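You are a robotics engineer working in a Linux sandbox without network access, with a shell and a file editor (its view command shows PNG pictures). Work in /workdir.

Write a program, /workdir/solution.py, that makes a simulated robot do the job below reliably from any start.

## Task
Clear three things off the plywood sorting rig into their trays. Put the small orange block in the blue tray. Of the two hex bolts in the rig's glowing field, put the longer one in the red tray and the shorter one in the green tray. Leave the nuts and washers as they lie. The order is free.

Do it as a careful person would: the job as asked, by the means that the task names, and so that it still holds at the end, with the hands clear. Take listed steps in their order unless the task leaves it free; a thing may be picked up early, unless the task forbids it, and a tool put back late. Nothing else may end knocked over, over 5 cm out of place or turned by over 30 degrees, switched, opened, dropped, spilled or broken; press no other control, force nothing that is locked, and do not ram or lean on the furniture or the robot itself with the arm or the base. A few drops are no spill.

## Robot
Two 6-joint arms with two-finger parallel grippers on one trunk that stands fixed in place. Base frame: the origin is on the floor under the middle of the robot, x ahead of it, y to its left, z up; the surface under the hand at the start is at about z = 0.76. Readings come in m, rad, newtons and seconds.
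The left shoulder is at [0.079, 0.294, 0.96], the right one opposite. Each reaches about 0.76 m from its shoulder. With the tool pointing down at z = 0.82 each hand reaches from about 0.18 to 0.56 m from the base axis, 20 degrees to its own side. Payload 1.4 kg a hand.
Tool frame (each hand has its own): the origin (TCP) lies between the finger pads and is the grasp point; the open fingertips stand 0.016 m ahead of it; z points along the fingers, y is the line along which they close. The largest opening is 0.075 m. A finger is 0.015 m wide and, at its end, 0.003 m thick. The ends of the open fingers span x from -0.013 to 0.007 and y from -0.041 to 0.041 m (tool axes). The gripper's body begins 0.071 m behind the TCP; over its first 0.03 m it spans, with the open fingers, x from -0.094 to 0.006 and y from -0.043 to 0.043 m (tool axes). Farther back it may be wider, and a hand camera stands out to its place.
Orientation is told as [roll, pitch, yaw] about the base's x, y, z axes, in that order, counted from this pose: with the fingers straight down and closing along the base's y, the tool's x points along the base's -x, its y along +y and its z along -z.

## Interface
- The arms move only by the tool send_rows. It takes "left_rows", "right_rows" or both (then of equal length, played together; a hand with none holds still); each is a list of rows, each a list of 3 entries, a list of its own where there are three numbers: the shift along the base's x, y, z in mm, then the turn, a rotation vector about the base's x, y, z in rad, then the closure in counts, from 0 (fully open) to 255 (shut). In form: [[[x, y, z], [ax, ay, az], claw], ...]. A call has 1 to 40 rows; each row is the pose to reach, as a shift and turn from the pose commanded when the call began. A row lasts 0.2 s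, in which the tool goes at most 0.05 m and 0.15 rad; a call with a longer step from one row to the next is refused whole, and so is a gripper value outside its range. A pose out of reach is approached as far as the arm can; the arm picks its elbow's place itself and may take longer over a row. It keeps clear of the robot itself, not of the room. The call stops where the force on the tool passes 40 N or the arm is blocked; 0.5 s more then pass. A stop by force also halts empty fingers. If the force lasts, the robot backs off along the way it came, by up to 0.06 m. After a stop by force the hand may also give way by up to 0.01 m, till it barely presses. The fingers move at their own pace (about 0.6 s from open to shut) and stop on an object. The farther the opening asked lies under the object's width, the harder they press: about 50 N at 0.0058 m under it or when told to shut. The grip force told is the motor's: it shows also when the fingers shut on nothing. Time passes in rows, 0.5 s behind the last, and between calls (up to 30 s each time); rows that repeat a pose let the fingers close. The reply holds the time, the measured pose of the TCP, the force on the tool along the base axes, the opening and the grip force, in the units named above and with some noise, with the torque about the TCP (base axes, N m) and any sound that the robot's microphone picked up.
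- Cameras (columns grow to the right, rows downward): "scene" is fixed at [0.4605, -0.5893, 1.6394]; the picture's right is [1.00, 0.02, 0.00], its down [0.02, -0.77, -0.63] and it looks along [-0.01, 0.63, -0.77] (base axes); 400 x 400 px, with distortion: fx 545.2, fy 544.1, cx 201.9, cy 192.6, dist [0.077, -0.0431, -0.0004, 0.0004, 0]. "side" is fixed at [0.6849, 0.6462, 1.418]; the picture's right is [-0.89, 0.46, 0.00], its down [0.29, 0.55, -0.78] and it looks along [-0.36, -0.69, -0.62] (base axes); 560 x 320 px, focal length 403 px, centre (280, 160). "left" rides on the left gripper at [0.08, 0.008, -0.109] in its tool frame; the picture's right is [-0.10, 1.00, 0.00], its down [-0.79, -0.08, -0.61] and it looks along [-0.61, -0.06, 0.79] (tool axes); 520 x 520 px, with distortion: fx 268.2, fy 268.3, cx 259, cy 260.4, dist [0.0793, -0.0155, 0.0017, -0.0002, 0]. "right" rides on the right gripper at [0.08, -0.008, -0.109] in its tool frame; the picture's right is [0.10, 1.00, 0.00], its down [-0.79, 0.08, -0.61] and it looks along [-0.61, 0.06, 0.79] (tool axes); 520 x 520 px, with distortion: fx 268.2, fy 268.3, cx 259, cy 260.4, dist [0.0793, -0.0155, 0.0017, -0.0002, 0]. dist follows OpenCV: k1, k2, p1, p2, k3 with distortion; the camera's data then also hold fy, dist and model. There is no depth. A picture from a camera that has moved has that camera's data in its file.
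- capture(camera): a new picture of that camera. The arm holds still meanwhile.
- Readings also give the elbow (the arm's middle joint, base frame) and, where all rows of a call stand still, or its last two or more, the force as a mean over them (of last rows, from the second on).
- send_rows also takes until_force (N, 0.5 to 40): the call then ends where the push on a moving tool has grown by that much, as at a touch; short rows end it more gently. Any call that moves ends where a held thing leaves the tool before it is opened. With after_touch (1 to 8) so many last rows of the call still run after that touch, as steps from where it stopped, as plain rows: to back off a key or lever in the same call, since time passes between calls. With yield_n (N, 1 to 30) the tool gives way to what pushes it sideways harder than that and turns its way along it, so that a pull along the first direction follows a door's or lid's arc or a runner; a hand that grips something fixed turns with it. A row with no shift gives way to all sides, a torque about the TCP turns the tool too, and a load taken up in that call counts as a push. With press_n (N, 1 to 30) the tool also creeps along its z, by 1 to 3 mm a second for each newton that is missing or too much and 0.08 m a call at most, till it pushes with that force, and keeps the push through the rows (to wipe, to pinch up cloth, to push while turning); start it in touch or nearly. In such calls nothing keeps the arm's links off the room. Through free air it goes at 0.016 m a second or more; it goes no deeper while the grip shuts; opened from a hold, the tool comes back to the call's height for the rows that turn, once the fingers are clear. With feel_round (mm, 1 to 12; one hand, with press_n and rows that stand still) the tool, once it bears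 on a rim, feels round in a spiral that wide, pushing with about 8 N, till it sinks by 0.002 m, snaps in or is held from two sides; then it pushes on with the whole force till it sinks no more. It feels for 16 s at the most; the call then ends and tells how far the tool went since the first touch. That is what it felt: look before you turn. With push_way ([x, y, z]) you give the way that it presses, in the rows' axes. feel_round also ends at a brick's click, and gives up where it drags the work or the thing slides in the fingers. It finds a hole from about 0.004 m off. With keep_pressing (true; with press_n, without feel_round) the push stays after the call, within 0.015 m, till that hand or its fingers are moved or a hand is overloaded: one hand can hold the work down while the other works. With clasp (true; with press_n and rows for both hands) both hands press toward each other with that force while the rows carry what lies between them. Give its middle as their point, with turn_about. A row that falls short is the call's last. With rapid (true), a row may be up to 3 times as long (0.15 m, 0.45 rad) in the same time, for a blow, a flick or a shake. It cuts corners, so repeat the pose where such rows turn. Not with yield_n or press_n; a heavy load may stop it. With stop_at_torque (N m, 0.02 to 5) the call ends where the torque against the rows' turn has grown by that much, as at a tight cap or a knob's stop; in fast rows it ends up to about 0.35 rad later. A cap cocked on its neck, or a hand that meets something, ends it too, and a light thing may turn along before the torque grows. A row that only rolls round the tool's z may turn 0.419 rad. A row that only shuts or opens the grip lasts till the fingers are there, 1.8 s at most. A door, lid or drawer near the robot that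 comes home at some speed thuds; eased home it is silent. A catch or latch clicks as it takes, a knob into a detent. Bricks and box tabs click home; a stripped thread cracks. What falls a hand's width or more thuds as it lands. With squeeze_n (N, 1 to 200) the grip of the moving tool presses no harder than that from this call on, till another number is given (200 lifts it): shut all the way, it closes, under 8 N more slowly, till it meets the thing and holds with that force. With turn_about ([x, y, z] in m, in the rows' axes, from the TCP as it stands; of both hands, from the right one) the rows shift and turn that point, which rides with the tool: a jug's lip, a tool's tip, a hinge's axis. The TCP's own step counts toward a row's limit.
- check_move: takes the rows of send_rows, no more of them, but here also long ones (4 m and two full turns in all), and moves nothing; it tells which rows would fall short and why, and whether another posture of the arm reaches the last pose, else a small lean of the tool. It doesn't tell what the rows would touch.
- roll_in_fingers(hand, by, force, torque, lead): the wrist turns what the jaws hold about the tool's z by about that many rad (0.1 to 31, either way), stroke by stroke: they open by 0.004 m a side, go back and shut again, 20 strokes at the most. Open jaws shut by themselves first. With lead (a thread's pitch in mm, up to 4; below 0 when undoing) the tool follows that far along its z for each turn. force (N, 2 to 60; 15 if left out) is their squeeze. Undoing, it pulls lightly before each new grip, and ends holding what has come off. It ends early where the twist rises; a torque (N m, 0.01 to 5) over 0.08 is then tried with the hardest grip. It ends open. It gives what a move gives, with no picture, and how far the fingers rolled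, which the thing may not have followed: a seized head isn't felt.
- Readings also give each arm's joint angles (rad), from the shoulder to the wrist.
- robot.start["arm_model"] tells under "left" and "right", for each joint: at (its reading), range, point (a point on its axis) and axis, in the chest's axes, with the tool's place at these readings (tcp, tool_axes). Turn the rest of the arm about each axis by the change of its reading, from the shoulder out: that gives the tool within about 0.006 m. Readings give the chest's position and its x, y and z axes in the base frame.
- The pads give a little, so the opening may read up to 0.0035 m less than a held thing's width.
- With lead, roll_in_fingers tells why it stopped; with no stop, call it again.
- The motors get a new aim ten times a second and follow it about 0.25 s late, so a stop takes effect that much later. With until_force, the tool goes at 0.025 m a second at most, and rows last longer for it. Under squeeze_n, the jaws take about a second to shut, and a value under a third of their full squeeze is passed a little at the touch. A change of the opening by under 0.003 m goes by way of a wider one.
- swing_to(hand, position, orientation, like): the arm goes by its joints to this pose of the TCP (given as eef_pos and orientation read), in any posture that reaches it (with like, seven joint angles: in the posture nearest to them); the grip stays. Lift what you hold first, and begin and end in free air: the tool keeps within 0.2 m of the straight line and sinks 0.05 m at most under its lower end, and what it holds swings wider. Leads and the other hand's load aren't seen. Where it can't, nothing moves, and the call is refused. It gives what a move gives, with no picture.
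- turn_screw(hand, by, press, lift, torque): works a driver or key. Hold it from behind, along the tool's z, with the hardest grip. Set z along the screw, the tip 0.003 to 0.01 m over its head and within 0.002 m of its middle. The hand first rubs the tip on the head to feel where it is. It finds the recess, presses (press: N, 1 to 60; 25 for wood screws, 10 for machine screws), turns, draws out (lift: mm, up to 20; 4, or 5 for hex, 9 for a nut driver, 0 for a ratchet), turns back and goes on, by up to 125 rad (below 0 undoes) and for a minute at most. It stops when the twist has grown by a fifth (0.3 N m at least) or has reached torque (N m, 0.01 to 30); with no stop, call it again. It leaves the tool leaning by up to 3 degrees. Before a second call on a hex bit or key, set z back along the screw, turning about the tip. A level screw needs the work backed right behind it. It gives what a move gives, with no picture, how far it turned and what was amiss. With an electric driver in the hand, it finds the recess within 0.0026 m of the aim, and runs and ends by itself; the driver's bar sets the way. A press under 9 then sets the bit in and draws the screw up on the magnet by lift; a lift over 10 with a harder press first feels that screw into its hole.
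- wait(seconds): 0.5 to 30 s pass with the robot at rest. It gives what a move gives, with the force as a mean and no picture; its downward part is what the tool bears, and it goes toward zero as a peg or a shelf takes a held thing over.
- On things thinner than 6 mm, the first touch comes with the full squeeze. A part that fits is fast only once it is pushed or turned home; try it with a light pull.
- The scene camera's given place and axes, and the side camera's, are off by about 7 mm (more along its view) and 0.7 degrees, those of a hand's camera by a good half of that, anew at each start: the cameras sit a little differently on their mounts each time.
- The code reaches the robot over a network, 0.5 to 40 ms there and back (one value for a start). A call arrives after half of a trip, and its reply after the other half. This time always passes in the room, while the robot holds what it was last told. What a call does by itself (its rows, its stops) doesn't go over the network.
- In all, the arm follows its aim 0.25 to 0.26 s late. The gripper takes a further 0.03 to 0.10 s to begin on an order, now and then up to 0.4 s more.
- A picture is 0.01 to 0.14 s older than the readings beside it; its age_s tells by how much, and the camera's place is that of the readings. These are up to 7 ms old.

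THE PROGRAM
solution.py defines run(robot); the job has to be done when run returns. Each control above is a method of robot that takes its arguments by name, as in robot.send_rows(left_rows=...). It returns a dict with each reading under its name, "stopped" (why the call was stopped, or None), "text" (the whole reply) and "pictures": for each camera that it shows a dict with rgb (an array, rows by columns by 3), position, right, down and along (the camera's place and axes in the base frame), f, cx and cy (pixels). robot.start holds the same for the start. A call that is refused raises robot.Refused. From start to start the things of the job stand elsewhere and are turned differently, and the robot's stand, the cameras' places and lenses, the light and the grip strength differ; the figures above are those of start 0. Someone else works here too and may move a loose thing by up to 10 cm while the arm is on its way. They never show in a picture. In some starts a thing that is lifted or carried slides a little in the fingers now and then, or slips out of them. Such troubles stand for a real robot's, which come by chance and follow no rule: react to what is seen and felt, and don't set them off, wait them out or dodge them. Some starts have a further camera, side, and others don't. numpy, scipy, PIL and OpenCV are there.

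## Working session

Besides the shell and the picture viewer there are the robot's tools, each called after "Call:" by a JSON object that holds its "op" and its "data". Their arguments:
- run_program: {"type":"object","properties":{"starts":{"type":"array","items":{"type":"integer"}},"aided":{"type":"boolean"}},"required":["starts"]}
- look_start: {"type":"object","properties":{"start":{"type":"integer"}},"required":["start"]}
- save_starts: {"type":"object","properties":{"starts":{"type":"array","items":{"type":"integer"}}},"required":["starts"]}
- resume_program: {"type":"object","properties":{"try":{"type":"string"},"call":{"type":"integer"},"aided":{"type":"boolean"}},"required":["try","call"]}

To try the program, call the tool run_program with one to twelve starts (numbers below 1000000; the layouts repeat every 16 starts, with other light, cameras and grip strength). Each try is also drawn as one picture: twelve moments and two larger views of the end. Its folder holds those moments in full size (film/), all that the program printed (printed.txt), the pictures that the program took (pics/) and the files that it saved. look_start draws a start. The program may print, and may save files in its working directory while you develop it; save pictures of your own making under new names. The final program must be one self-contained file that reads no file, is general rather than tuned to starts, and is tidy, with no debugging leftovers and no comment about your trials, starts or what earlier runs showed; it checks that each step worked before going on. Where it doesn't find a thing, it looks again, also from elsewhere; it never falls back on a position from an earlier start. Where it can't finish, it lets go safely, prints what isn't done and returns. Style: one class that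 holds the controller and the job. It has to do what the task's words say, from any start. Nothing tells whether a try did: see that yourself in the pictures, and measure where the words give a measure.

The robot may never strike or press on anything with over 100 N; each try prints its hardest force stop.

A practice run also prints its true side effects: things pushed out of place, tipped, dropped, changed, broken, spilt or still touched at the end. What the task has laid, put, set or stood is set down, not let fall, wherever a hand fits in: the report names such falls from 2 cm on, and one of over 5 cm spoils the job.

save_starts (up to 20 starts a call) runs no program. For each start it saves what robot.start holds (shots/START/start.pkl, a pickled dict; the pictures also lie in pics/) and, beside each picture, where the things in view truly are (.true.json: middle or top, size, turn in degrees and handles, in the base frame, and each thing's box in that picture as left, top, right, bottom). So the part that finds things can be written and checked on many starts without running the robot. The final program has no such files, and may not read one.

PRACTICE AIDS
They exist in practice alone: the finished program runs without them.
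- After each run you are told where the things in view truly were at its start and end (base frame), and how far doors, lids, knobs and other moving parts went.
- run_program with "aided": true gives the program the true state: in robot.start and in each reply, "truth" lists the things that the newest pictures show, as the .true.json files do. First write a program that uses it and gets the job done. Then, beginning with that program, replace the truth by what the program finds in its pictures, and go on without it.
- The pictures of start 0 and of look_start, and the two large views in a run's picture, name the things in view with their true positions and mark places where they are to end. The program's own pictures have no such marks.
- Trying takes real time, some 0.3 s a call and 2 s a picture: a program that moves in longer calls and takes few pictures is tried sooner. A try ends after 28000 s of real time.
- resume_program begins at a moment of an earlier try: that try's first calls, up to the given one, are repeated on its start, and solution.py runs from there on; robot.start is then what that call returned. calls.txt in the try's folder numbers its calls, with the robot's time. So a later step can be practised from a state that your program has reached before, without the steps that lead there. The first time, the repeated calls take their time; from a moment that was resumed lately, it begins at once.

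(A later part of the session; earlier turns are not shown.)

```bash
cd /workdir/dev; ls; wc -l src/*.py; cat mk.sh; cat practice.py
```

```text
ba0.py
brief.sh
col.py
colt.py
data.py
e1.py
e2.py
ekf.py
ev.py
ev2.py
explore_base.py
fieldcal.pkl
fieldcal.py
fieldcal2.pkl
fieldcal2.py
fingercal.py
lampv.py
lib.py
mk.sh
models.py
models2.py
near.py
offs.py
offt.py
offv.py
pairs.pkl
pairs.py
plans.py
practice.py
replay.py
src
sub.py
t.py
truthjob.py
v.py
  285 src/a_geometry.py
  159 src/b_calib.py
  240 src/c_things.py
  758 src/d_control.py
 1442 total
#!/bin/bash
# mk.sh [final]
cd /workdir/dev
if [ "$1" = final ]; then cat src/[a-d]_*.py > ../solution.py; else cat src/[a-d]_*.py practice.py > ../solution.py; fi
python3 -c "import ast;ast.parse(open('/workdir/solution.py').read())" && wc -l ../solution.py


# ======================= practice only =======================
import pickle, time, traceback, re
NAMES={'long bolt':'long hex bolt','short bolt':'short hex bolt','block':'small orange block','red':'red reject tray','green':'green pass tray','blue':'blue goods tray'}
class Tap:
    def __init__(s, robot):
        s.robot=robot; s.start=robot.start; s.Refused=robot.Refused; s.log=[('start',{},robot.start)]; s.truth={}; s.n=0; s.see(robot.start); s.job=None
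    def see(s,r):
        seen=set()
        for t in r.get('truth',[]) or []:
            if t['name']=='large washer' and 'centre' in t and t['centre'][2]>.8: t=dict(t,name='field large washer')
            o=s.truth.get(t['name'])
            if o and 'centre' in t and 'size' in t and np.linalg.norm(np.subtract(t['centre'],o['centre']))>.0025 and not any(a.load and NAMES[a.load.name]==t['name'] for a in s.job.arms):
                say(s.n,'TRUTH',t['name'],o['centre'],'->',t['centre'],'yaw',o.get('yaw'),t.get('yaw'),'tilt',t.get('tilt'))
            s.truth[t['name']]=t
    def __getattr__(s,n):
        def f(**k):
            r=getattr(s.robot,n)(**k); s.n+=1; s.log.append((n,dict(k),r)); s.see(r)
            if r.get('stopped'): say(s.n,'STOPPED',n,r['stopped'])
            for key in r:
                if not re.match(r'(left_|right_|chest|time_s|truth|text|stopped|pictures|taken|.* joints allow)',key): say(s.n,'NOTE',key,r[key])
            return r
        return f
OUT=open('dev.txt','w')
def say(*a):
    print(*[np.round(x,4).tolist() if isinstance(x,np.ndarray) else round(float(x),4) if isinstance(x,float) else x for x in a],file=OUT,flush=True)
import os
FAULTS={24:{'slip long bolt':0},25:{'slip long bolt':.35},26:{'slip short bolt':.5},27:{'slip block':.4},28:{'slip short bolt':0,'slip long bolt':.7},30:{'move block':(0,-.04),'move red':(-.06,-.03),'move green':(-.02,.01),'slip block':0}}
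FAULT=dict(FAULTS.get(int(re.findall(r'start(\d+)',os.getcwd())[-1]) if 'start' in os.getcwd() else -1,{}))
class Logged(Sorter):
    def travel(s,arm,goal):
        if arm.load and 'slip '+arm.load.name in FAULT:
            f=FAULT.pop('slip '+arm.load.name)
            if f: Sorter.travel(s,arm,arm.joints+(goal-arm.joints)*f)
            say(s.robot.n,'ASIDE injected slip',arm.load.name,s.tip(arm)); s.set_fingers(arm,.045); s.set_fingers(arm,0.); return False
        return Sorter.travel(s,arm,goal)
    def find(s,name):
        arm=Sorter.find(s,name)
        if arm and 'move '+name in FAULT:
            d=FAULT.pop('move '+name); t=s.things[name]; t.place=t.place+np.r_[d,0,0]; s.remember(t); say(s.robot.n,'ASIDE injected stale place',name,d)
        return arm
    def photograph(s,arm):
        before=apply(s.tool_pose(arm),TIP); v=Sorter.photograph(s,arm); tip=apply(s.tool_pose(arm),TIP)
        say(s.robot.n,'photo',arm.name,v.anchored,'tip',(tip*1e3).round(1),'corr',((tip-before)*1e3).round(1))
        s.robot.log.append(('view',{},dict(arm=arm.name,pose=v.pose,seen=np.packbits(v.seen),anchored=v.anchored,truth=dict(s.robot.truth),origin=s.origin,n=s.robot.n)))
        return v
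    def drive(s,arm,path,pace=.03):
        ok=Sorter.drive(s,arm,path,pace)
        say(s.robot.n,'drive',arm.name,len(path),'tipmiss',((apply(s.tool_pose(arm),TIP)-apply(s.tool_pose(arm,path[-1]),TIP))*1e3).round(1),'w',s.width(arm),'F',s.reading[arm.name+'_contact_force'])
        return ok
    def err(s,t):
        T=s.robot.truth.get(NAMES.get(t.name))
        if not T: return ''
        P=np.concatenate(placed(t.shape,t.place)); X=np.concatenate(t.shape)[:,0]; c=placed([np.array([[(X.min()+X.max())/2,0,0]])],t.place)[0][0]
        return 'err %s'%((c-(np.array(T['centre'])-s.origin))[:2]*1e3).round().tolist()
    def sightings(s,name,views,middle,reach,q):
        f=Sorter.sightings(s,name,views,middle,reach,q)
        if not (name in TRAY_SIZES and reach==.22): say(s.robot.n,'  sight',name,len(views),'; '.join(f'{t.name} {np.round(t.place[:3],3).tolist()} h{np.degrees(t.place[3]):.0f} q{t.quality:.2f} s{t.shown:.1f} {s.err(t)}' for t in f[:4]))
        return f
    def follow(s,name,view,plan):
        p=plan.pose[:3,3].copy(); t=s.things[name]; r=rate(close_ups([view],name,middle_of(t)),t,t.place); ok=Sorter.follow(s,name,view,plan)
        say(s.robot.n,'  follow' if ok else 'MOVED',name,f'shown {r.shown:.2f} in {r.inside:.2f}',((plan.pose[:3,3]-p)*1e3).round(1)); return ok
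    def tell(s,what,arm,plan,t):
        if plan is None: say(s.robot.n,what,arm.name,'NO PLAN'); return
        say(s.robot.n,what,arm.name,'az/tilt/roll',(Rotation.from_matrix(plan.pose[:3,:3]@FINGERS_DOWN).as_euler('ZYZ',degrees=True)+[180,0,180]).round()%360,'room',plan.room,'w',getattr(plan,'width',0),getattr(plan,'opening',0),'elbow',plan.joints[2],'tip',apply(plan.pose,TIP),round(time.time()-t,1),'s')
    def plan_grip(s,arm,name):
        t=time.time(); p=Sorter.plan_grip(s,arm,name); s.tell('GRIP '+name,arm,p,t); return p
    def plan_release(s,arm,*a):
        t=time.time(); p=Sorter.plan_release(s,arm,*a); s.tell('RELEASE',arm,p,t); return p
    def pick(s,arm,name,plan):
        ok=Sorter.pick(s,arm,name,plan); say(s.robot.n,'PICKED' if ok else 'PICK FAILED',name,s.width(arm)); return ok
    def lies_in_tray(s,name):
        ok=Sorter.lies_in_tray(s,name); say(s.robot.n,'IN TRAY' if ok else 'NOT IN TRAY',name); return ok
    def survey(s):
        say(s.robot.n,'SURVEY'); Sorter.survey(s)
    def put_aside(s,arm):
        if arm.load: say(s.robot.n,'ASIDE',arm.load.name)
        Sorter.put_aside(s,arm)
def run(robot):
    tap=Tap(robot); job=tap.job=Logged(tap); job.origin=np.array([.6801,.0924,.82])
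    for n,p in (('long hex bolt',[.665,.1]),('small orange block',[.652,-.118])):
        if n in tap.truth: job.origin[:2]=[.6801,.0924]+np.round((np.array(tap.truth[n]['centre'][:2])-p)/.05)*.05
    try: job.run()
    except Exception: say(traceback.format_exc()); raise
    finally: pickle.dump(tap.log,open('log.pkl','wb'))
```

```bash
cd /workdir/dev; sed -n 1,420p src/d_control.py
```

```text
# ---------------------------------------------------------------- the controller and the job

class Sorter:
    def __init__(self, robot):
        self.robot = robot
        self.reading = dict(robot.start)
        self.arms = [self.make_arm('left', 0), self.make_arm('right', 1)]
        # Each arm's joint offsets and shift, then the rig's place and heading in the base frame.
        self.state = np.r_[np.zeros(18), 0.6, 0.0, RIG_LEVEL, 0.0]
        self.spread = block_diag(*map(error_spread, self.arms), np.diag([0.04, 0.04, 0.003, 0.06]) ** 2)
        self.fixed = fixed_ground()
        self.things = {}
        self.litter = {}
        self.last_seen = {name: np.zeros(3) for name in BOLT_LENGTHS}
        self.misses = []
        self.done = set()

    # ---- what the readings tell

    def make_arm(self, name, number):
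        model, side = self.reading['arm_model'][name], 1 - 2 * number
        used = [i for i, (low, high) in enumerate(model['range']) if high > low]
        chest = frame(np.array(self.reading['chest axes']).T, self.reading['chest position'])
        points = apply(chest, np.array(model['point'])[used])
        twists = np.zeros((6, 4, 4))
        for twist, point, axis in zip(twists, points, np.array(model['axis'])[used] @ chest[:3, :3].T):
            twist[:3, :3] = np.cross(np.eye(3), axis / np.linalg.norm(axis))
            twist[:3, 3] = -twist[:3, :3] @ point
        tool_turn = Rotation.from_matrix(np.array(model['tool_axes']).T).as_matrix()
        mirror = np.array([1, side, 1])
        camera_turn = Rotation.from_matrix(CAMERA_AXES * mirror[:, None] * [side, 1, 1]).as_matrix()
        low, high = np.array(model['range'])[used].T + [[0.08], [-0.08]]
        high[0], low[2], low[4], high[4] = MOST_INWARD_TURN, LEAST_ELBOW_BEND, 0.45, np.pi - 0.45
        arm = Record(name=name, side=side, used=used, share=slice(9 * number, 9 * number + 6),
                     shift=slice(9 * number + 6, 9 * number + 9), barred=[],
                     zero=np.array(model['at'])[used], twists=twists, low=low, high=high,
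                     tool=chest @ frame(tool_turn, model['tcp']), shoulder=points[0],
                     mount=frame(camera_turn, CAMERA_PLACE * mirror),
                     lag=np.array([FRICTION_LAG, -FRICTION_LAG]), opening=FULL_OPENING, load=None,
                     anchored=False, steady=False, handicap=0, views=[])
        arm.joints = arm.aim = self.read_joints(arm)
        home = frame(tool_axes(15 * side, 0), arm.shoulder + [0.2, 0.13 * side, 0.08])
        arm.home = inverse(arm, home, arm.zero, low, high)[0]
        return arm

    def read_pose(self, arm):
        axes = Rotation.from_euler('xyz', self.reading[arm.name + '_orientation']).as_matrix()
        return frame(axes @ FINGERS_DOWN, self.reading[arm.name + '_eef_pos'])

    def read_joints(self, arm):
        """The coarse joint readings, refined by the reading of the tool's pose."""
        told = np.array(self.reading[arm.name + '_joint angles'])[arm.used]
        probes = difference(forward(arm, told + 1e-5 * np.eye(7, 6, -1)), self.read_pose(arm))
        probes /= np.repeat([1.5e-4, 7e-4], 3)
        slope = (probes[1:] - probes[0]) / 1e-5
        return told - np.linalg.solve(slope @ slope.T + np.eye(6) / 8e-4 ** 2, slope @ probes[0])

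    def width(self, arm):
        return self.reading[arm.name + '_width']

    def note(self, arm, reply):
        """Take in the readings after a move; the joint offsets grow less sure with it."""
        self.reading.update(reply)
        before, arm.joints = arm.joints, self.read_joints(arm)
        drift = min(0.0008 + 0.005 * np.linalg.norm(arm.joints - before), 0.004)
        self.spread[arm.share, arm.share] += np.eye(6) * drift ** 2
        if arm.load and self.width(arm) < 0.004:
            print(f'The {arm.load.name} slipped out of the {arm.name} hand.')
            self.last_seen[arm.load.name], arm.load = self.tip(arm), None

    def rig_pose(self, state=None):
        state = self.state if state is None else state
        return frame(turn([0.0, 0.0, state[-1]]), state[-4:-1])

    def tool_pose(self, arm, joints=None, state=None):
        """Where the tool truly is, in the rig frame, when the joints read so."""
        joints = arm.joints if joints is None else joints
        state = self.state if state is None else state
        true_pose = frame(origin=state[arm.shift]) @ forward(arm, joints + state[arm.share])
        return np.linalg.inv(self.rig_pose(state)) @ true_pose

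    def tip(self, arm):
        return apply(self.tool_pose(arm), TIP)

    def solve(self, arm, poses, seed=None, held=()):
        """Joint readings for true poses and the miss of each; held joints stay as in the seed."""
        seed = np.array([0.0, 0.6, 1.3, 0.7, np.pi / 2, 0.0]) if seed is None else seed
        offsets, low, high = self.state[arm.share], arm.low.copy(), arm.high.copy()
        for joint in held:
            low[joint] = high[joint] = seed[joint]
        poses = frame(origin=-self.state[arm.shift]) @ self.rig_pose() @ poses
        joints, miss = inverse(arm, poses, seed + offsets, low + offsets, high + offsets)
        return joints - offsets, miss

    def crowding(self, arm, joints, points):
        """By how much the wrist or these points of the hand come too near the lamp and its post."""
        wrist = apply(self.tool_pose(arm, joints * [1, 1, 1, 1, 1, 0]), WRIST_MOTORS)
        return 0.025 - np.minimum(gap(points, LAMP), gap(wrist, LAMP) - WRIST_RADIUS)

    def intrudes(self, arm, joints, points):
        in_trunk = gap(apply(self.rig_pose(), points), TRUNK) == 0
        return in_trunk | (self.crowding(arm, joints, points) > 0)

    def reachable(self, arm, poses):
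        """Joints for the poses, and which of them reach theirs in a posture that has not failed."""
        joints, miss = self.solve(arm, poses)
        fresh = [np.abs(joints - barred).max(1) > 0.12 for barred in arm.barred]
        return joints, np.all([miss < 0.0003, *fresh], axis=0)

    def bearing(self, arm, point):
        way = point - apply(np.linalg.inv(self.rig_pose()), arm.shoulder)
        return np.degrees(np.arctan2(way[1], way[0]))

    # ---- moving

    def floor(self):
        """Heights of the table, the rig and the trays."""
        floor = self.fixed.copy()
        for name in TRAY_SIZES.keys() & self.things.keys():
            size, place = np.array(TRAY_SIZES[name]), self.things[name].place
            paint(floor, placed(box_shape(size), place)[0], TABLE + size[2] + 0.002)
            paint(floor, placed(box_shape(size - 2 * TRAY_WALL), place)[0], TRAY_FLOOR)
        return np.maximum(floor, self.fixed)

    def ground(self, without=None, litter_height=NUT_HEIGHT):
        """Heights of all that is known to stand about."""
        ground = self.floor()
        loose = [part for name, thing in self.things.items() if name in GOALS and name != without
                 for part in placed(thing.shape, thing.place)]
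        for part in loose:
            paint(ground, part, part[:, 2].max())
        for points in self.litter.values():
            np.maximum.at(ground, cells(points), points[:, 2] + litter_height)
        return ground

    def body(self, arm):
        """Points on the hand and on what it holds."""
        if arm.load is None:
            return hand_points(arm.opening)
        return np.concatenate([hand_points(self.width(arm)), arm.load.points])

    def play(self, arm, aims, pace=0.03, **options):
        """Command these joints in turn; False if the robot stopped short."""
        rows = []
        for start, end in zip([arm.aim] + aims, aims):
            poses = forward(arm, np.linspace(start, end, 9))
            steps = np.linalg.norm(difference(poses[1:], poses[:-1]).reshape(-1, 2, 3), axis=2)
            count = int((8 * steps / [pace, 4 * pace]).max()) + 1
            rows += list(np.linspace(start, end, count + 1)[1:])
        closure = int(round(255 * (1 - arm.opening / FULL_OPENING)))
        for first in range(0, len(rows), 40):
            chunk = np.array(rows[first:first + 40])
            moves = difference(forward(arm, chunk), forward(arm, arm.aim))
            options[arm.name + '_rows'] = [[(1000 * move[:3]).tolist(), move[3:].tolist(), closure]
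                                           for move in moves]
            reply = self.robot.send_rows(**options)
            self.note(arm, reply)
            arm.aim = chunk[-1]
            astray = [hand for hand in self.arms if f'{hand.name} hand out of reach' in reply['text']]
            if reply['stopped'] or astray:
                for hand in astray or [arm]:
                    self.take_hold_of_aim(hand)
                return False
        return True

    def take_hold_of_aim(self, arm):
        """Make the commanded pose a known one again: the pose where the arm stands."""
        arm.aim = arm.joints
        pose = forward(arm, arm.aim)
        angles = Rotation.from_matrix(pose[:3, :3] @ FINGERS_DOWN).as_euler('xyz')
        with suppress(self.robot.Refused):
            self.note(arm, self.robot.swing_to(hand=arm.name, position=pose[:3, 3].tolist(),
                                               orientation=angles.tolist(),
                                               like=list(self.reading[arm.name + '_joint angles'])))

    def drive(self, arm, path, pace=0.03):
        """Take the joints along a path, aiming ahead by what friction holds each of them back."""
        path = np.array([arm.joints, *path])
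        steps, rest = np.diff(path, axis=0), arm.lag.mean(0)
        leads = rest + np.clip(steps / 0.001, -1, 1) * (arm.lag[0] - rest)
        aims = [path[0] + leads[0], *(path[1:] + leads)]
        if not self.play(arm, aims + [aims[-1]] * 2 + [path[-1] + rest], pace):
            return False
        miss = np.linalg.norm(self.tip(arm) - apply(self.tool_pose(arm, path[-1]), TIP))
        if miss > 0.016:
            self.take_hold_of_aim(arm)
            return False
        if len(steps) == 1 and miss < 0.008:
            for lag, sign in zip(arm.lag, (1, -1)):
                learnt = lag + 0.3 * (path[-1] - arm.joints) * (sign * steps[0] > 0.004)
                lag[:] = sign * np.clip(sign * learnt, 0.4 * FRICTION_LAG, 1.6 * FRICTION_LAG)
        return True

    def travel(self, arm, goal):
        """Go to these joints, over the things on the way and back round the lamp."""
        ends = self.tool_pose(arm, np.array([arm.joints, goal]))
        way = difference(ends[1], ends[0])
        count = int(max(np.linalg.norm(way[:3]) / 0.022, np.linalg.norm(way[3:]) / 0.09)) + 2
        line, points = np.linspace(arm.joints, goal, count), self.body(arm)
        poses, ground, margin = self.tool_pose(arm, line), self.ground(), 0.018 if arm.load else 0.022
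        for _ in range(5):
            poses = raised(poses, roof(needed_lift(ground, apply(poses, points), margin).clip(0)))
            line = self.solve(arm, poses, line)[0]
            retreat = self.crowding(arm, line, apply(poses, points)).clip(0)
            if retreat.max() < 0.003:
                break
            poses = frame(origin=np.outer(roof(retreat), [-1.3, 0.0, 0.0])) @ poses
        arrived = self.drive(arm, [*line, goal], 0.025 if arm.load else 0.035)
        arm.barred += [] if arrived else [goal]
        return arrived

    def nudge(self, arm, pose):
        """A short, exact move. Base and elbow, which are the least exact, rest if they can."""
        joints, miss = self.solve(arm, pose, arm.joints, held=(0, 2))
        if miss > 0.002:
            joints, miss = self.solve(arm, pose, arm.joints)
        return self.drive(arm, [joints], 0.012)

    def set_fingers(self, arm, opening, **options):
        arm.opening = opening
        return self.play(arm, [arm.aim] * 3, **options)

    def parked(self, arm):
        return np.abs(arm.joints - arm.home).max() < 0.1

    def park(self, arm):
        if not self.parked(arm):
            self.travel(arm, arm.home)

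    def make_way_for(self, arm):
        for other in self.arms:
            if other is not arm:
                self.park(other)

    # ---- looking

    def fixed_views(self):
        views = []
        for name in ('scene', 'side'):
            if name in self.robot.start['pictures']:
                picture = self.robot.capture(camera=name)['pictures'][name]
                axes = np.array([picture['right'], picture['down'], picture['along']]).T
                pose = frame(Rotation.from_matrix(axes).as_matrix(), picture['position'])
                views.append(make_view(picture, np.linalg.inv(self.rig_pose()) @ pose))
        return views

    def photograph(self, arm):
        view = make_view(self.robot.capture(camera=arm.name)['pictures'][arm.name], None)
        parts = finger_points(self.width(arm)) + ([arm.load.points] if arm.load else [])
        view.seen &= ~grown(silhouette(view.seen.shape, view.lens, arm.mount, parts), 4)
        view.seen[int(view.lens[1, 2] + 0.28 * view.lens[1, 1]):] = False
        tip, wider = self.tip(arm), self.spread.copy()
        wider[arm.share, arm.share] += np.eye(6) * np.radians(1.5) ** 2
        view.anchored = self.calibrate(arm, view, self.spread, 3) or self.calibrate(arm, view, wider, 5)
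        view.pose, view.jump = self.tool_pose(arm) @ arm.mount, np.linalg.norm(self.tip(arm) - tip)
        if view.anchored:
            arm.steady = view.jump < 2 * LARGEST_JUMP
        return view

    def calibrate(self, arm, view, prior, least_edges):
        """Correct the arm's errors and the rig's place by the edges of the lit fields."""
        def camera(state):
            return self.tool_pose(arm, state=state) @ arm.mount

        def in_sight(points, pose):
            inside = seen_at(Record(lens=view.lens, pose=pose), view.seen, points[None])[0] > 0.99
            return inside & ~hidden(self.fixed, points, pose[:3, 3])

        def measure(pixels, normals, reach):
            return edge_offsets(brightness, glow_edge, pixels, normals, reach)

        guess, brightness = self.state, glow(view).min(2)
        middle = np.array([project(view.lens, camera(guess + nudge), np.array([0.03, 0.0, 0.0]))
                           for nudge in 1e-5 * np.eye(len(guess) + 1, len(guess), -1)])
        slope = (middle[1:] - middle[0]) / 1e-5
        doubt = int(min(3 * np.sqrt(np.trace(slope.T @ prior @ slope)), 160))
        if not (-40 < middle[0]).all() or (middle[0] > np.array(view.seen.shape[::-1]) + 40).any():
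            return False
        for _ in range(2 if doubt > 40 else 1 if doubt > 14 else 0):
            outlines = lit_outlines(camera(guess)[:3, 3])
            if not outlines:
                return False
            shape = silhouette(view.seen.shape, view.lens, camera(guess), [o[:, 0] for o in outlines])
            lit = np.pad(((brightness > 0.85) - 0.3) * view.seen, doubt).astype(np.float32)
            score = cv2.matchTemplate(lit, shape.astype(np.float32), cv2.TM_CCORR)
            marks = edge_marks(np.concatenate(outlines), 4)
            goal = project(view.lens, camera(guess), marks[:, 0]) + cv2.minMaxLoc(score)[3] - doubt
            guess = fit_edges(lambda state: project(view.lens, camera(state), marks),
                              lambda pixels, normals, _: (((goal - pixels) * normals).sum(1), True),
                              guess, self.state, prior, (600, 600))[0]
        for reaches in ((12, 8, 5), (3, 3)):
            outlines = lit_outlines(camera(guess)[:3, 3])
            if not outlines:
                return False
            marks = edge_marks(np.concatenate(outlines), 24)
            keep = in_sight(marks[:, 0], camera(guess))
            if keep.sum() < 40:
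                return False
            guess, spread, agree = fit_edges(lambda state: project(view.lens, camera(state), marks[keep]),
                                             measure, guess, self.state, prior, reaches)
        edges = (np.bincount(np.flatnonzero(keep)[agree] // 24, minlength=8) >= 8).sum()
        surprise = (guess - self.state) @ np.linalg.solve(prior, guess - self.state)
        if agree.mean() < 0.55 or edges < least_edges or surprise > 80:
            return False
        self.state, self.spread, arm.anchored = guess, spread, True
        return True

    def look(self, arm, point, distance=0.23, unlike=(), margin=0.03):
        """A picture of a point from as steeply above as can be, and from a new side; or None."""
        swing, tilt, roll, aside = grid((-25, 0, 25), np.arange(0, 50, 5), (-100, -50, 0, 50, 100),
                                        (-0.3, 0.0, 0.3))
        axes = tool_axes(self.bearing(arm, point) + swing, tilt, roll)
        gaze = np.c_[aside, 0 * aside - 0.48, 0 * aside + 1] @ arm.mount[:3, :3].T
        gaze = np.einsum('nij,nj->ni', axes, gaze / np.linalg.norm(gaze, axis=1, keepdims=True))
        poses = frame(axes, point - distance * gaze - axes @ arm.mount[:3, 3])
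        joints, reached = self.reachable(arm, poses)
        points = apply(poses, self.body(arm))
        cost = np.degrees(np.arccos(-gaze[:, 2])) + 4 * np.abs(joints - arm.joints).max(1) + 10 * abs(aside)
        for view in unlike:
            earlier = (point - view.pose[:3, 3]) / np.linalg.norm(point - view.pose[:3, 3])
            cost += 1.5 * (32 - np.degrees(np.arccos((gaze @ earlier).clip(-1, 1)))).clip(0)
        too_low = needed_lift(self.ground(), points, margin) > 0
        cost[~reached | too_low | self.intrudes(arm, joints, points)] = np.inf
        if not np.isfinite(cost.min()):
            return self.look(arm, point, distance + 0.05, unlike, margin) if distance < 0.45 else None
        self.make_way_for(arm)
        self.travel(arm, joints[cost.argmin()])
        return self.photograph(arm)

    def find_fingers(self, arm):
        """Find how the camera sits on the hand; the open fingers show it best over bare table."""
        picture = self.robot.start['pictures'].get(arm.name)
        for heading in (0, 25, -25, 50, None):
            if picture is not None:
                mount, agreement = fit_mount(make_view(picture, None), arm.mount, self.width(arm))
                if agreement > 0.8:
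                    arm.mount = mount
                    return
            if heading is not None:
                self.drive(arm, [arm.home + [0, 0, 0, 0, 0, np.radians(heading)]])
                picture = self.robot.capture(camera=arm.name)['pictures'][arm.name]
        raise RuntimeError(f'the {arm.name} camera does not show its fingers')

    def guess_rig(self, views):
        """Take the rig's rough place from the glow in these views."""
        merit, x, y, heading = max(map(find_glow, views), key=lambda entry: entry[0])
        if merit > 0.12:
            self.state[-4:-2] = apply(self.rig_pose(), np.array([x, y, 0.0]))[:2]
            self.state[-1] += heading * (merit > 0.5)

    def anchor(self, arm):
        """Let an arm measure the lit fields from well above, till a picture confirms its place."""
        earlier = []
        for aside in (0.0, 0.0, -0.15, 0.15):
            if not arm.steady:
                view = self.look(arm, np.array([0.02, aside, 0.0]), 0.36, earlier, margin=0.08)
                if view and not any(other.anchored for other in self.arms):
                    self.guess_rig([view])
                    self.calibrate(arm, view, self.spread, 5)
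                earlier += [view] if view else []
        if not arm.anchored:
            raise RuntimeError(f'the {arm.name} camera does not find the glowing field')

    # ---- finding

    def sightings(self, name, views, middle, reach, least_quality):
        """What might be the thing, the likeliest first; parts known to be others are left out."""
        def is_other(point):
            delivered = [middle_of(self.things[other]) for other in self.done - {name}]
            return (any(np.linalg.norm(point - other) < 0.025 for other in delivered) or
                    (np.linalg.norm(self.litter.get('blue', np.ones((1, 3))) - point, axis=1) < 0.011).any())

        def doubt(thing):
            missed = sum(np.linalg.norm(middle_of(thing) - miss) < 0.015 for miss in self.misses)
            return 0.1 * missed + 2 * np.linalg.norm((middle_of(thing) - middle)[:2]) - thing.merit

        floor = self.fixed if name in TRAY_SIZES else self.floor()
        found = [thing for thing in search(name, views, floor, middle, reach)
                 if thing.quality > least_quality]
        if name in COLOURS:
            return found
        return sorted((thing for thing in found if not is_other(middle_of(thing))), key=doubt)

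    def remember(self, thing):
        self.things[thing.name], self.last_seen[thing.name] = thing, middle_of(thing)

    def work_area(self, x, y):
        """Points on the table, given in the base frame."""
        x, y = grid(x, y)
        return apply(np.linalg.inv(self.rig_pose()), np.c_[x, y, 0 * x + RIG_LEVEL + TABLE])

    def survey(self):
        """Where the fixed cameras show the trays and the block, roughly; the arms keep out of the way."""
        for arm in self.arms:
            self.park(arm)
        views, middle = self.fixed_views(), self.work_area([0.45], [0.0])[0]
        for name in COLOURS.keys() - self.done - {arm.load.name for arm in self.arms if arm.load}:
            found = [thing for view in views for thing in self.sightings(name, [view], middle, 0.42, 0.8)]
            if found:
                self.remember(max(found, key=lambda thing: thing.quality))

    def hints(self, name):
        """Places to look for a thing: where it last was, and where other views suggest it."""
        if name in self.last_seen:
            yield from [self.last_seen[name]] * 2
        if name in COLOURS:
            self.last_seen.pop(name, None)
            self.survey()
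            yield from [self.last_seen[name]] if name in self.last_seen else []
        board = np.array([[-0.02, -0.2, 0.0], [0.0, 0.0, 0.0]])
        sweep = np.concatenate([board, self.work_area([0.5, 0.33], [-0.3, -0.12, 0.06, 0.24])])
        for point in sorted(sweep, key=lambda p: np.linalg.norm(p - self.last_seen.get(name, board[0]))):
            view = self.look(self.arm_for(None, point), point, 0.28)
            found = self.sightings(name, [view], point, 0.13, 0.6) if view else []
            yield from [middle_of(thing) for thing in found if thing.name == name][:2]

    def inspect(self, arm, name, point, unlike=()):
        """Look at a point from close by, from two sides for a small thing; note what is there."""
```

```bash
cd /workdir/dev; sed -n 420,760p src/d_control.py
```

```text
        """Look at a point from close by, from two sides for a small thing; note what is there."""
        point = np.r_[point[:2], min(self.fixed[cells(point)], 0.0)]
        tray, views = name in TRAY_SIZES, []
        self.anchor(arm)
        for _ in range(1 if tray else 2):
            view = self.look(arm, point, 0.25 if tray else 0.23, [*unlike, *views])
            views += [view] if view else []
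        if not views:
            return None
        arm.views = views
        for colour in TRAY_SIZES.keys() - {name}:
            for thing in self.sightings(colour, views[-1:], point, 0.22, 0.9)[:1]:
                if thing.shown > 0.8:
                    self.remember(thing)
        found = {}
        for thing in self.sightings(name, views, point, 0.2 if tray else 0.12, 0.6):
            if convincing(thing):
                found.setdefault(thing.name, thing)
        for stale in (BOLT_LENGTHS if name in BOLT_LENGTHS else {name} & GOALS.keys()):
            if stale not in self.done:
                self.things.pop(stale, None)
        for thing in found.values():
            self.remember(thing)
        if name in found and (tray or name != 'block' and in_field(found[name].place)):
            self.litter[name if tray else 'field'] = find_litter(
                views, self.floor(), found[name], [] if tray else found.values())
        return found.get(name)

    def find(self, name):
        """Measure a thing with the camera of the arm that is to work there; that arm, or None."""
        for point in self.hints(name):
            arm = self.arm_for(name, point)
            for looks_left in (2, 1, 0):
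                thing = self.inspect(arm, name, point)
                if thing is None:
                    break
                centred, point = np.linalg.norm((middle_of(thing) - point)[:2]) < 0.05, middle_of(thing)
                best = self.arm_for(name, point) if name in GOALS else arm
                if centred and best is arm and arm.steady or not looks_left:
                    return arm
                arm = best
        return None

    def follow(self, name, view, plan):
        """Shift a plan by what a view from the way down shows; False if the thing has left its place.

        Seen so low, the distance of a thing is far less sure than its place to the side.
        """
        thing = self.things[name]
        patches = close_ups([view], name, middle_of(thing))
        now = rate(patches, thing, thing.place)
        if now.shown < 0.55:
            return True
        if in_field(thing.place):
            return view.anchored and now.inside > 0.5
        now = settle(patches, thing, thing.place)
        ahead = (thing.place[:3] - view.pose[:3, 3]) * [1, 1, 0]
        ahead /= np.linalg.norm(ahead)
        shift = now.place[:3] - thing.place[:3]
        shift -= ahead * np.clip(shift @ ahead, -0.009, 0.009)
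        if now.inside < 0.4 or np.linalg.norm(shift) > 0.014:
            return False
        thing.place = thing.place + np.r_[shift, 0.0]
        plan.pose = frame(origin=shift) @ plan.pose
        return True

    def lies_in_tray(self, name):
        """Whether a fresh look shows the thing in its tray."""
        colour = GOALS[name]
        arm = self.find(colour)
        for _ in range(3 if arm else 0):
            tray = self.things[colour]
            for thing in self.sightings(name, arm.views, tray.place[:3], 0.09, 0.6):
                if in_tray(tray, middle_of(thing)):
                    thing.name = name
                    self.remember(thing)
                    return True
            if not self.inspect(arm, colour, tray.place[:3], arm.views):
                break
        return False

    # ---- planning

    def choose(self, arm, poses, merit, tips, opening, ground, enough):
        """The reachable pose with the best merit and room round the tips; or None.

        tips gives the points of each pose that go down among the things.
        """
        joints, reached = self.reachable(arm, poses)
        usable = np.flatnonzero(reached)
        upper = hand_points(opening)
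        upper = apply(poses[usable], upper[upper[:, 2] < -0.02])
        too_low = needed_lift(ground, upper, 0.007) > 0
        usable = usable[~too_low & ~self.intrudes(arm, joints[usable], upper)]
        if not len(usable):
            return None
        room = side_room(ground, np.array([apply(poses[i], tips(i)) for i in usable]), enough)
        stretch = 12 * (0.72 - joints[usable, 2]).clip(0) + 2 * (1.0 - joints[usable, 2]).clip(0)
        merit = merit[usable] + 4 * np.log1p(room.clip(0)) + 0.6 * room - stretch - 100 * (room < 0)
        best = merit.argmax()
        if room[best] < 0:
            return None
        return Record(pose=poses[usable[best]], joints=joints[usable[best]], index=usable[best],
                      room=room[best])

    def least_tilt(self, arm, point):
        """The least tilt with which an arm reaches a point; 90 if it does not."""
        tilts = np.arange(0, 58, 2)
        axes = tool_axes(self.bearing(arm, point), tilts)
        joints, miss = self.solve(arm, frame(axes, point - axes @ TIP))
        return min(tilts[(miss < 0.0003) & (joints[:, 2] > 0.6)], default=90)

    def goal_tilt(self, arm, name):
        tray = self.things.get(GOALS.get(name))
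        return self.least_tilt(arm, tray.place[:3] + [0.0, 0.0, 0.008]) if tray else 0

    def arm_for(self, name, point):
        """The arm with a load, else the best one to look at a point and to take the thing there."""
        def effort(arm):
            tilt = self.least_tilt(arm, point)
            cost = tilt + 100 * (tilt == 90) + 10 * np.linalg.norm(apply(self.rig_pose(), point) - arm.shoulder)
            if name not in GOALS.keys() & self.things.keys():
                return cost + 60 * self.parked(arm)
            goal, plan = self.goal_tilt(arm, name), self.plan_grip(arm, name)
            return (cost + 2 * self.parked(arm) + 0.1 * goal + 25 * (goal > 43) + 40 * (goal == 90)
                    + arm.handicap + (3e4 * plan.cramped if plan else 300))

        return next((arm for arm in self.arms if arm.load), None) or min(self.arms, key=effort)

    def plan_grip(self, arm, name):
        """Where and how to close the fingers on a thing; or None.

        The block is to stay upright, so it is taken with the tilt that its tray will need.
        """
        thing, block = self.things[name], name == 'block'
        bearing, options = self.bearing(arm, thing.place[:3]), []
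        least_tilt = self.goal_tilt(arm, name)
        least_tilt = min(least_tilt, 44) if block and least_tilt < 90 else 0
        spares = [0.003] if in_field(thing.place) else [0.004, 0.011]
        for grip in grips(thing):
            heading = bearing + (grip.heading - bearing + 90) % 180 - 90
            slants = np.linspace(-grip.play, grip.play, 11)
            for slant, tilt, spare in zip(*grid(slants, np.arange(10, 58, 2.0), spares)):
                axes = tool_axes(heading + slant, tilt)
                span = grip.points @ axes[:, 1]
                middle = grip.middle + axes[:, 1] * ((span.max() + span.min()) / 2 - grip.middle @ axes[:, 1])
                depth = (middle[2] - thing.place[2] - grip.tip_height) / (-axes[2, 0] - axes[2, 2])
                options.append(Record(
                    pose=frame(axes, middle - axes @ (TIP - [depth, 0.0, depth])),
                    width=np.ptp(span), opening=np.ptp(span) + 2 * spare,
                    merit=grip.merit - grip.strictness * abs(slant) - 0.04 * abs(tilt - 30)
                    - 0.3 * max(least_tilt - tilt, 0) + 700 * spare))
        tip = finger_points(0.0)[0]
        tip = tip[tip[:, 2] > -0.02]

        def tips(i):
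            finger = np.concatenate([tip + [0, half, 0] for half in (options[i].opening / 2,
                                                                     options[i].width / 2 + 0.001)])
            return np.concatenate([finger, finger * [1, -1, 1]])

        poses, merits, openings = (np.array([getattr(option, key) for option in options])
                                   for key in ('pose', 'merit', 'opening'))
        for litter_height in (NUT_HEIGHT, 0.004, 0.001):
            plan = self.choose(arm, poses, merits, tips, np.median(openings),
                               self.ground(name, litter_height), 4 if in_field(thing.place) else 10)
            if plan:
                plan.width, plan.opening = options[plan.index].width, openings[plan.index]
                plan.cramped = NUT_HEIGHT - litter_height
                return plan
        return None

    def plan_release(self, arm, spots, merits):
        """A pose that sets what the hand holds down on the best of these spots; or None."""
        load, block = arm.load, arm.load.name == 'block'
        spot, swing, tilt, roll = grid(np.arange(len(spots)), np.arange(-40, 41, 20), np.arange(2, 60, 4),
                                       [0] if block else [-45, -25, 0, 25, 45])
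        axes = tool_axes(self.bearing(arm, spots.mean(0)) + swing, tilt, roll)
        lean = np.degrees(np.arccos((axes[:, 2] @ load.up).clip(-1, 1)))
        merit = merits[spot] - (0.5 if block else 0.1) * lean - 0.02 * abs(swing) - 0.08 * abs(roll)
        usable = lean < (22 if block else 50)
        spot, axes, merit = spot[usable], axes[usable], merit[usable]
        fingers = np.concatenate(finger_points(self.width(arm) + 0.012))
        tips = np.concatenate([fingers[fingers[:, 2] > -0.02], load.points])
        origins = spots[spot] - axes @ load.points.mean(0)
        origins[:, 2] = spots[spot, 2] + 0.003 - (axes[:, 2] @ tips.T).min(1)
        return self.choose(arm, frame(axes, origins), merit, lambda i: tips,
                           self.width(arm) + 0.012, self.ground(), 18)

    def tray_spots(self, colour):
        x, y = grid(*(np.linspace(-1, 1, 1 + 2 * int(side / 0.04)) * (side / 2 - 0.026)
                      for side in TRAY_SIZES[colour][:2]))
        spots = placed([np.c_[x, y, 0 * x + TRAY_FLOOR - TABLE]], self.things[colour].place)[0]
        return spots, -30 * np.hypot(x, y)

    def table_spots(self):
        """Bare places on the table; the best are far from everything and between the arms."""
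        spots = self.work_area([0.26, 0.31, 0.36], np.linspace(-0.24, 0.24, 9))
        bare = (self.ground() < TABLE + 0.001).astype(np.uint8)
        room = cv2.distanceTransform(bare, cv2.DIST_L2, 3)[cells(spots)] * MAP_CELL
        place = apply(self.rig_pose(), spots)
        return spots, 200 * room.clip(0, 0.08) - 40 * abs(place[:, 1]) + 10 * place[:, 0]

    # ---- picking and placing

    def descend(self, arm, plan, heights, watched=None):
        """Come down on a pose in steps; False if that fails or the watched thing has left its place.

        When a picture shows the hand far from where it seemed to be, the descent begins anew.
        """
        self.make_way_for(arm)
        if not self.travel(arm, self.solve(arm, raised(plan.pose, heights[0]), plan.joints, held=(2,))[0]):
            arm.barred.append(plan.joints)
            return False
        level = 0
        for _ in range(3 * len(heights)):
            view = self.photograph(arm)
            level = level + 1 if view.jump < LARGEST_JUMP else 0
            if (level and watched and not self.follow(watched, view, plan)
                    or not self.nudge(arm, raised(plan.pose, heights[level]))):
                break
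            if level == len(heights) - 1:
                return True
        self.rise(arm, 0.04)
        return False

    def rise(self, arm, height):
        return self.nudge(arm, raised(self.tool_pose(arm), height))

    def pick(self, arm, name, plan):
        thing = self.things[name]
        self.set_fingers(arm, plan.opening)
        heights = (0.06, 0.035, 0.0) if name == 'block' else (0.058, 0.036, 0.022, 0.014, 0.0)
        if not self.descend(arm, plan, heights, name):
            return False
        for _ in range(3):
            if self.photograph(arm).jump > LARGEST_JUMP:
                break
            if (self.tip(arm) - apply(plan.pose, TIP))[2] < 0.001:
                break
            self.nudge(arm, plan.pose)
        self.set_fingers(arm, 0.0, squeeze_n=GRIP_FORCE)
        narrowest = plan.width - 0.006 if in_field(thing.place) or name == 'block' else 0.005
        if not narrowest < self.width(arm) < plan.width + 0.002:
            self.misses.append(middle_of(thing))
            self.set_fingers(arm, plan.opening)
            self.rise(arm, 0.03)
            return False
        parts = [apply(np.linalg.inv(plan.pose), part) for part in placed(thing.shape, thing.place)]
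        points = np.concatenate([np.unique((part + part[:, None]).reshape(-1, 3) / 2, axis=0) for part in parts])
        arm.load = Record(name=name, points=points, up=plan.pose[2, :3])
        del self.things[name]
        self.rise(arm, 0.025)
        return arm.load is not None

    def set_down(self, arm, plan, watched=None):
        if not self.descend(arm, plan, (0.045, 0.022, 0.0), watched) or not arm.load:
            return False
        self.last_seen[arm.load.name], arm.load = self.tip(arm), None
        self.set_fingers(arm, self.width(arm) + 0.012)
        self.rise(arm, 0.035)
        return True

    def put_aside(self, arm):
        """Set down on the bare table whatever the hand still holds."""
        for _ in range(3):
            plan = arm.load and self.plan_release(arm, *self.table_spots())
            if plan:
                self.set_down(arm, plan)

    def carry_to_tray(self, arm):
        """If the tray is beyond this arm, the load is left on the table for the other one."""
        colour = GOALS[arm.load.name]
        for _ in range(4):
            if not (arm.load and self.find(colour) and arm.load):
                break
            plan = self.plan_release(arm, *self.tray_spots(colour))
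            if plan is None or plan.room < 6 and not any(hand.handicap for hand in self.arms):
                arm.handicap += 100
                break
            if self.set_down(arm, plan, colour):
                return True
        self.put_aside(arm)
        return False

    # ---- the job

    def deliver(self, name):
        colour = GOALS[name]
        for arm in self.arms:
            arm.handicap = 0
        for _ in range(8):
            arm = (colour in self.things or self.find(colour)) and self.find(name)
            if not arm:
                return False
            if not in_tray(self.things[colour], middle_of(self.things[name])):
                plan = self.plan_grip(arm, name)
                if not (plan and self.pick(arm, name, plan) and self.carry_to_tray(arm)):
                    continue
            if self.lies_in_tray(name):
                return True
        return False

    def sort(self):
        for arm in self.arms:
            self.find_fingers(arm)
            self.take_hold_of_aim(arm)
        self.guess_rig(self.fixed_views())
        self.anchor(self.arms[0])
        self.survey()
        for _ in range(2):
            latest = None
            for name in GOALS:
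                if name not in self.done and self.deliver(name):
                    self.done.add(name)
                    latest = name
            for name in [name for name in GOALS if name in self.done and name != latest]:
                if not self.lies_in_tray(name):
                    self.done.remove(name)
            if len(self.done) == len(GOALS):
                break

    def withdraw(self):
        for arm in self.arms:
            self.put_aside(arm)
            self.park(arm)

    def run(self):
        for step in (self.sort, self.withdraw):
            try:
                step()
            except (RuntimeError, self.robot.Refused) as error:
                print(f'Stopped: {error}')
        for name, colour in GOALS.items():
            print(f'The {name} is in the {colour} tray.' if name in self.done else
                  f'Not done: the {name} was not seen in the {colour} tray.')


def run(robot):
    Sorter(robot).run()
```

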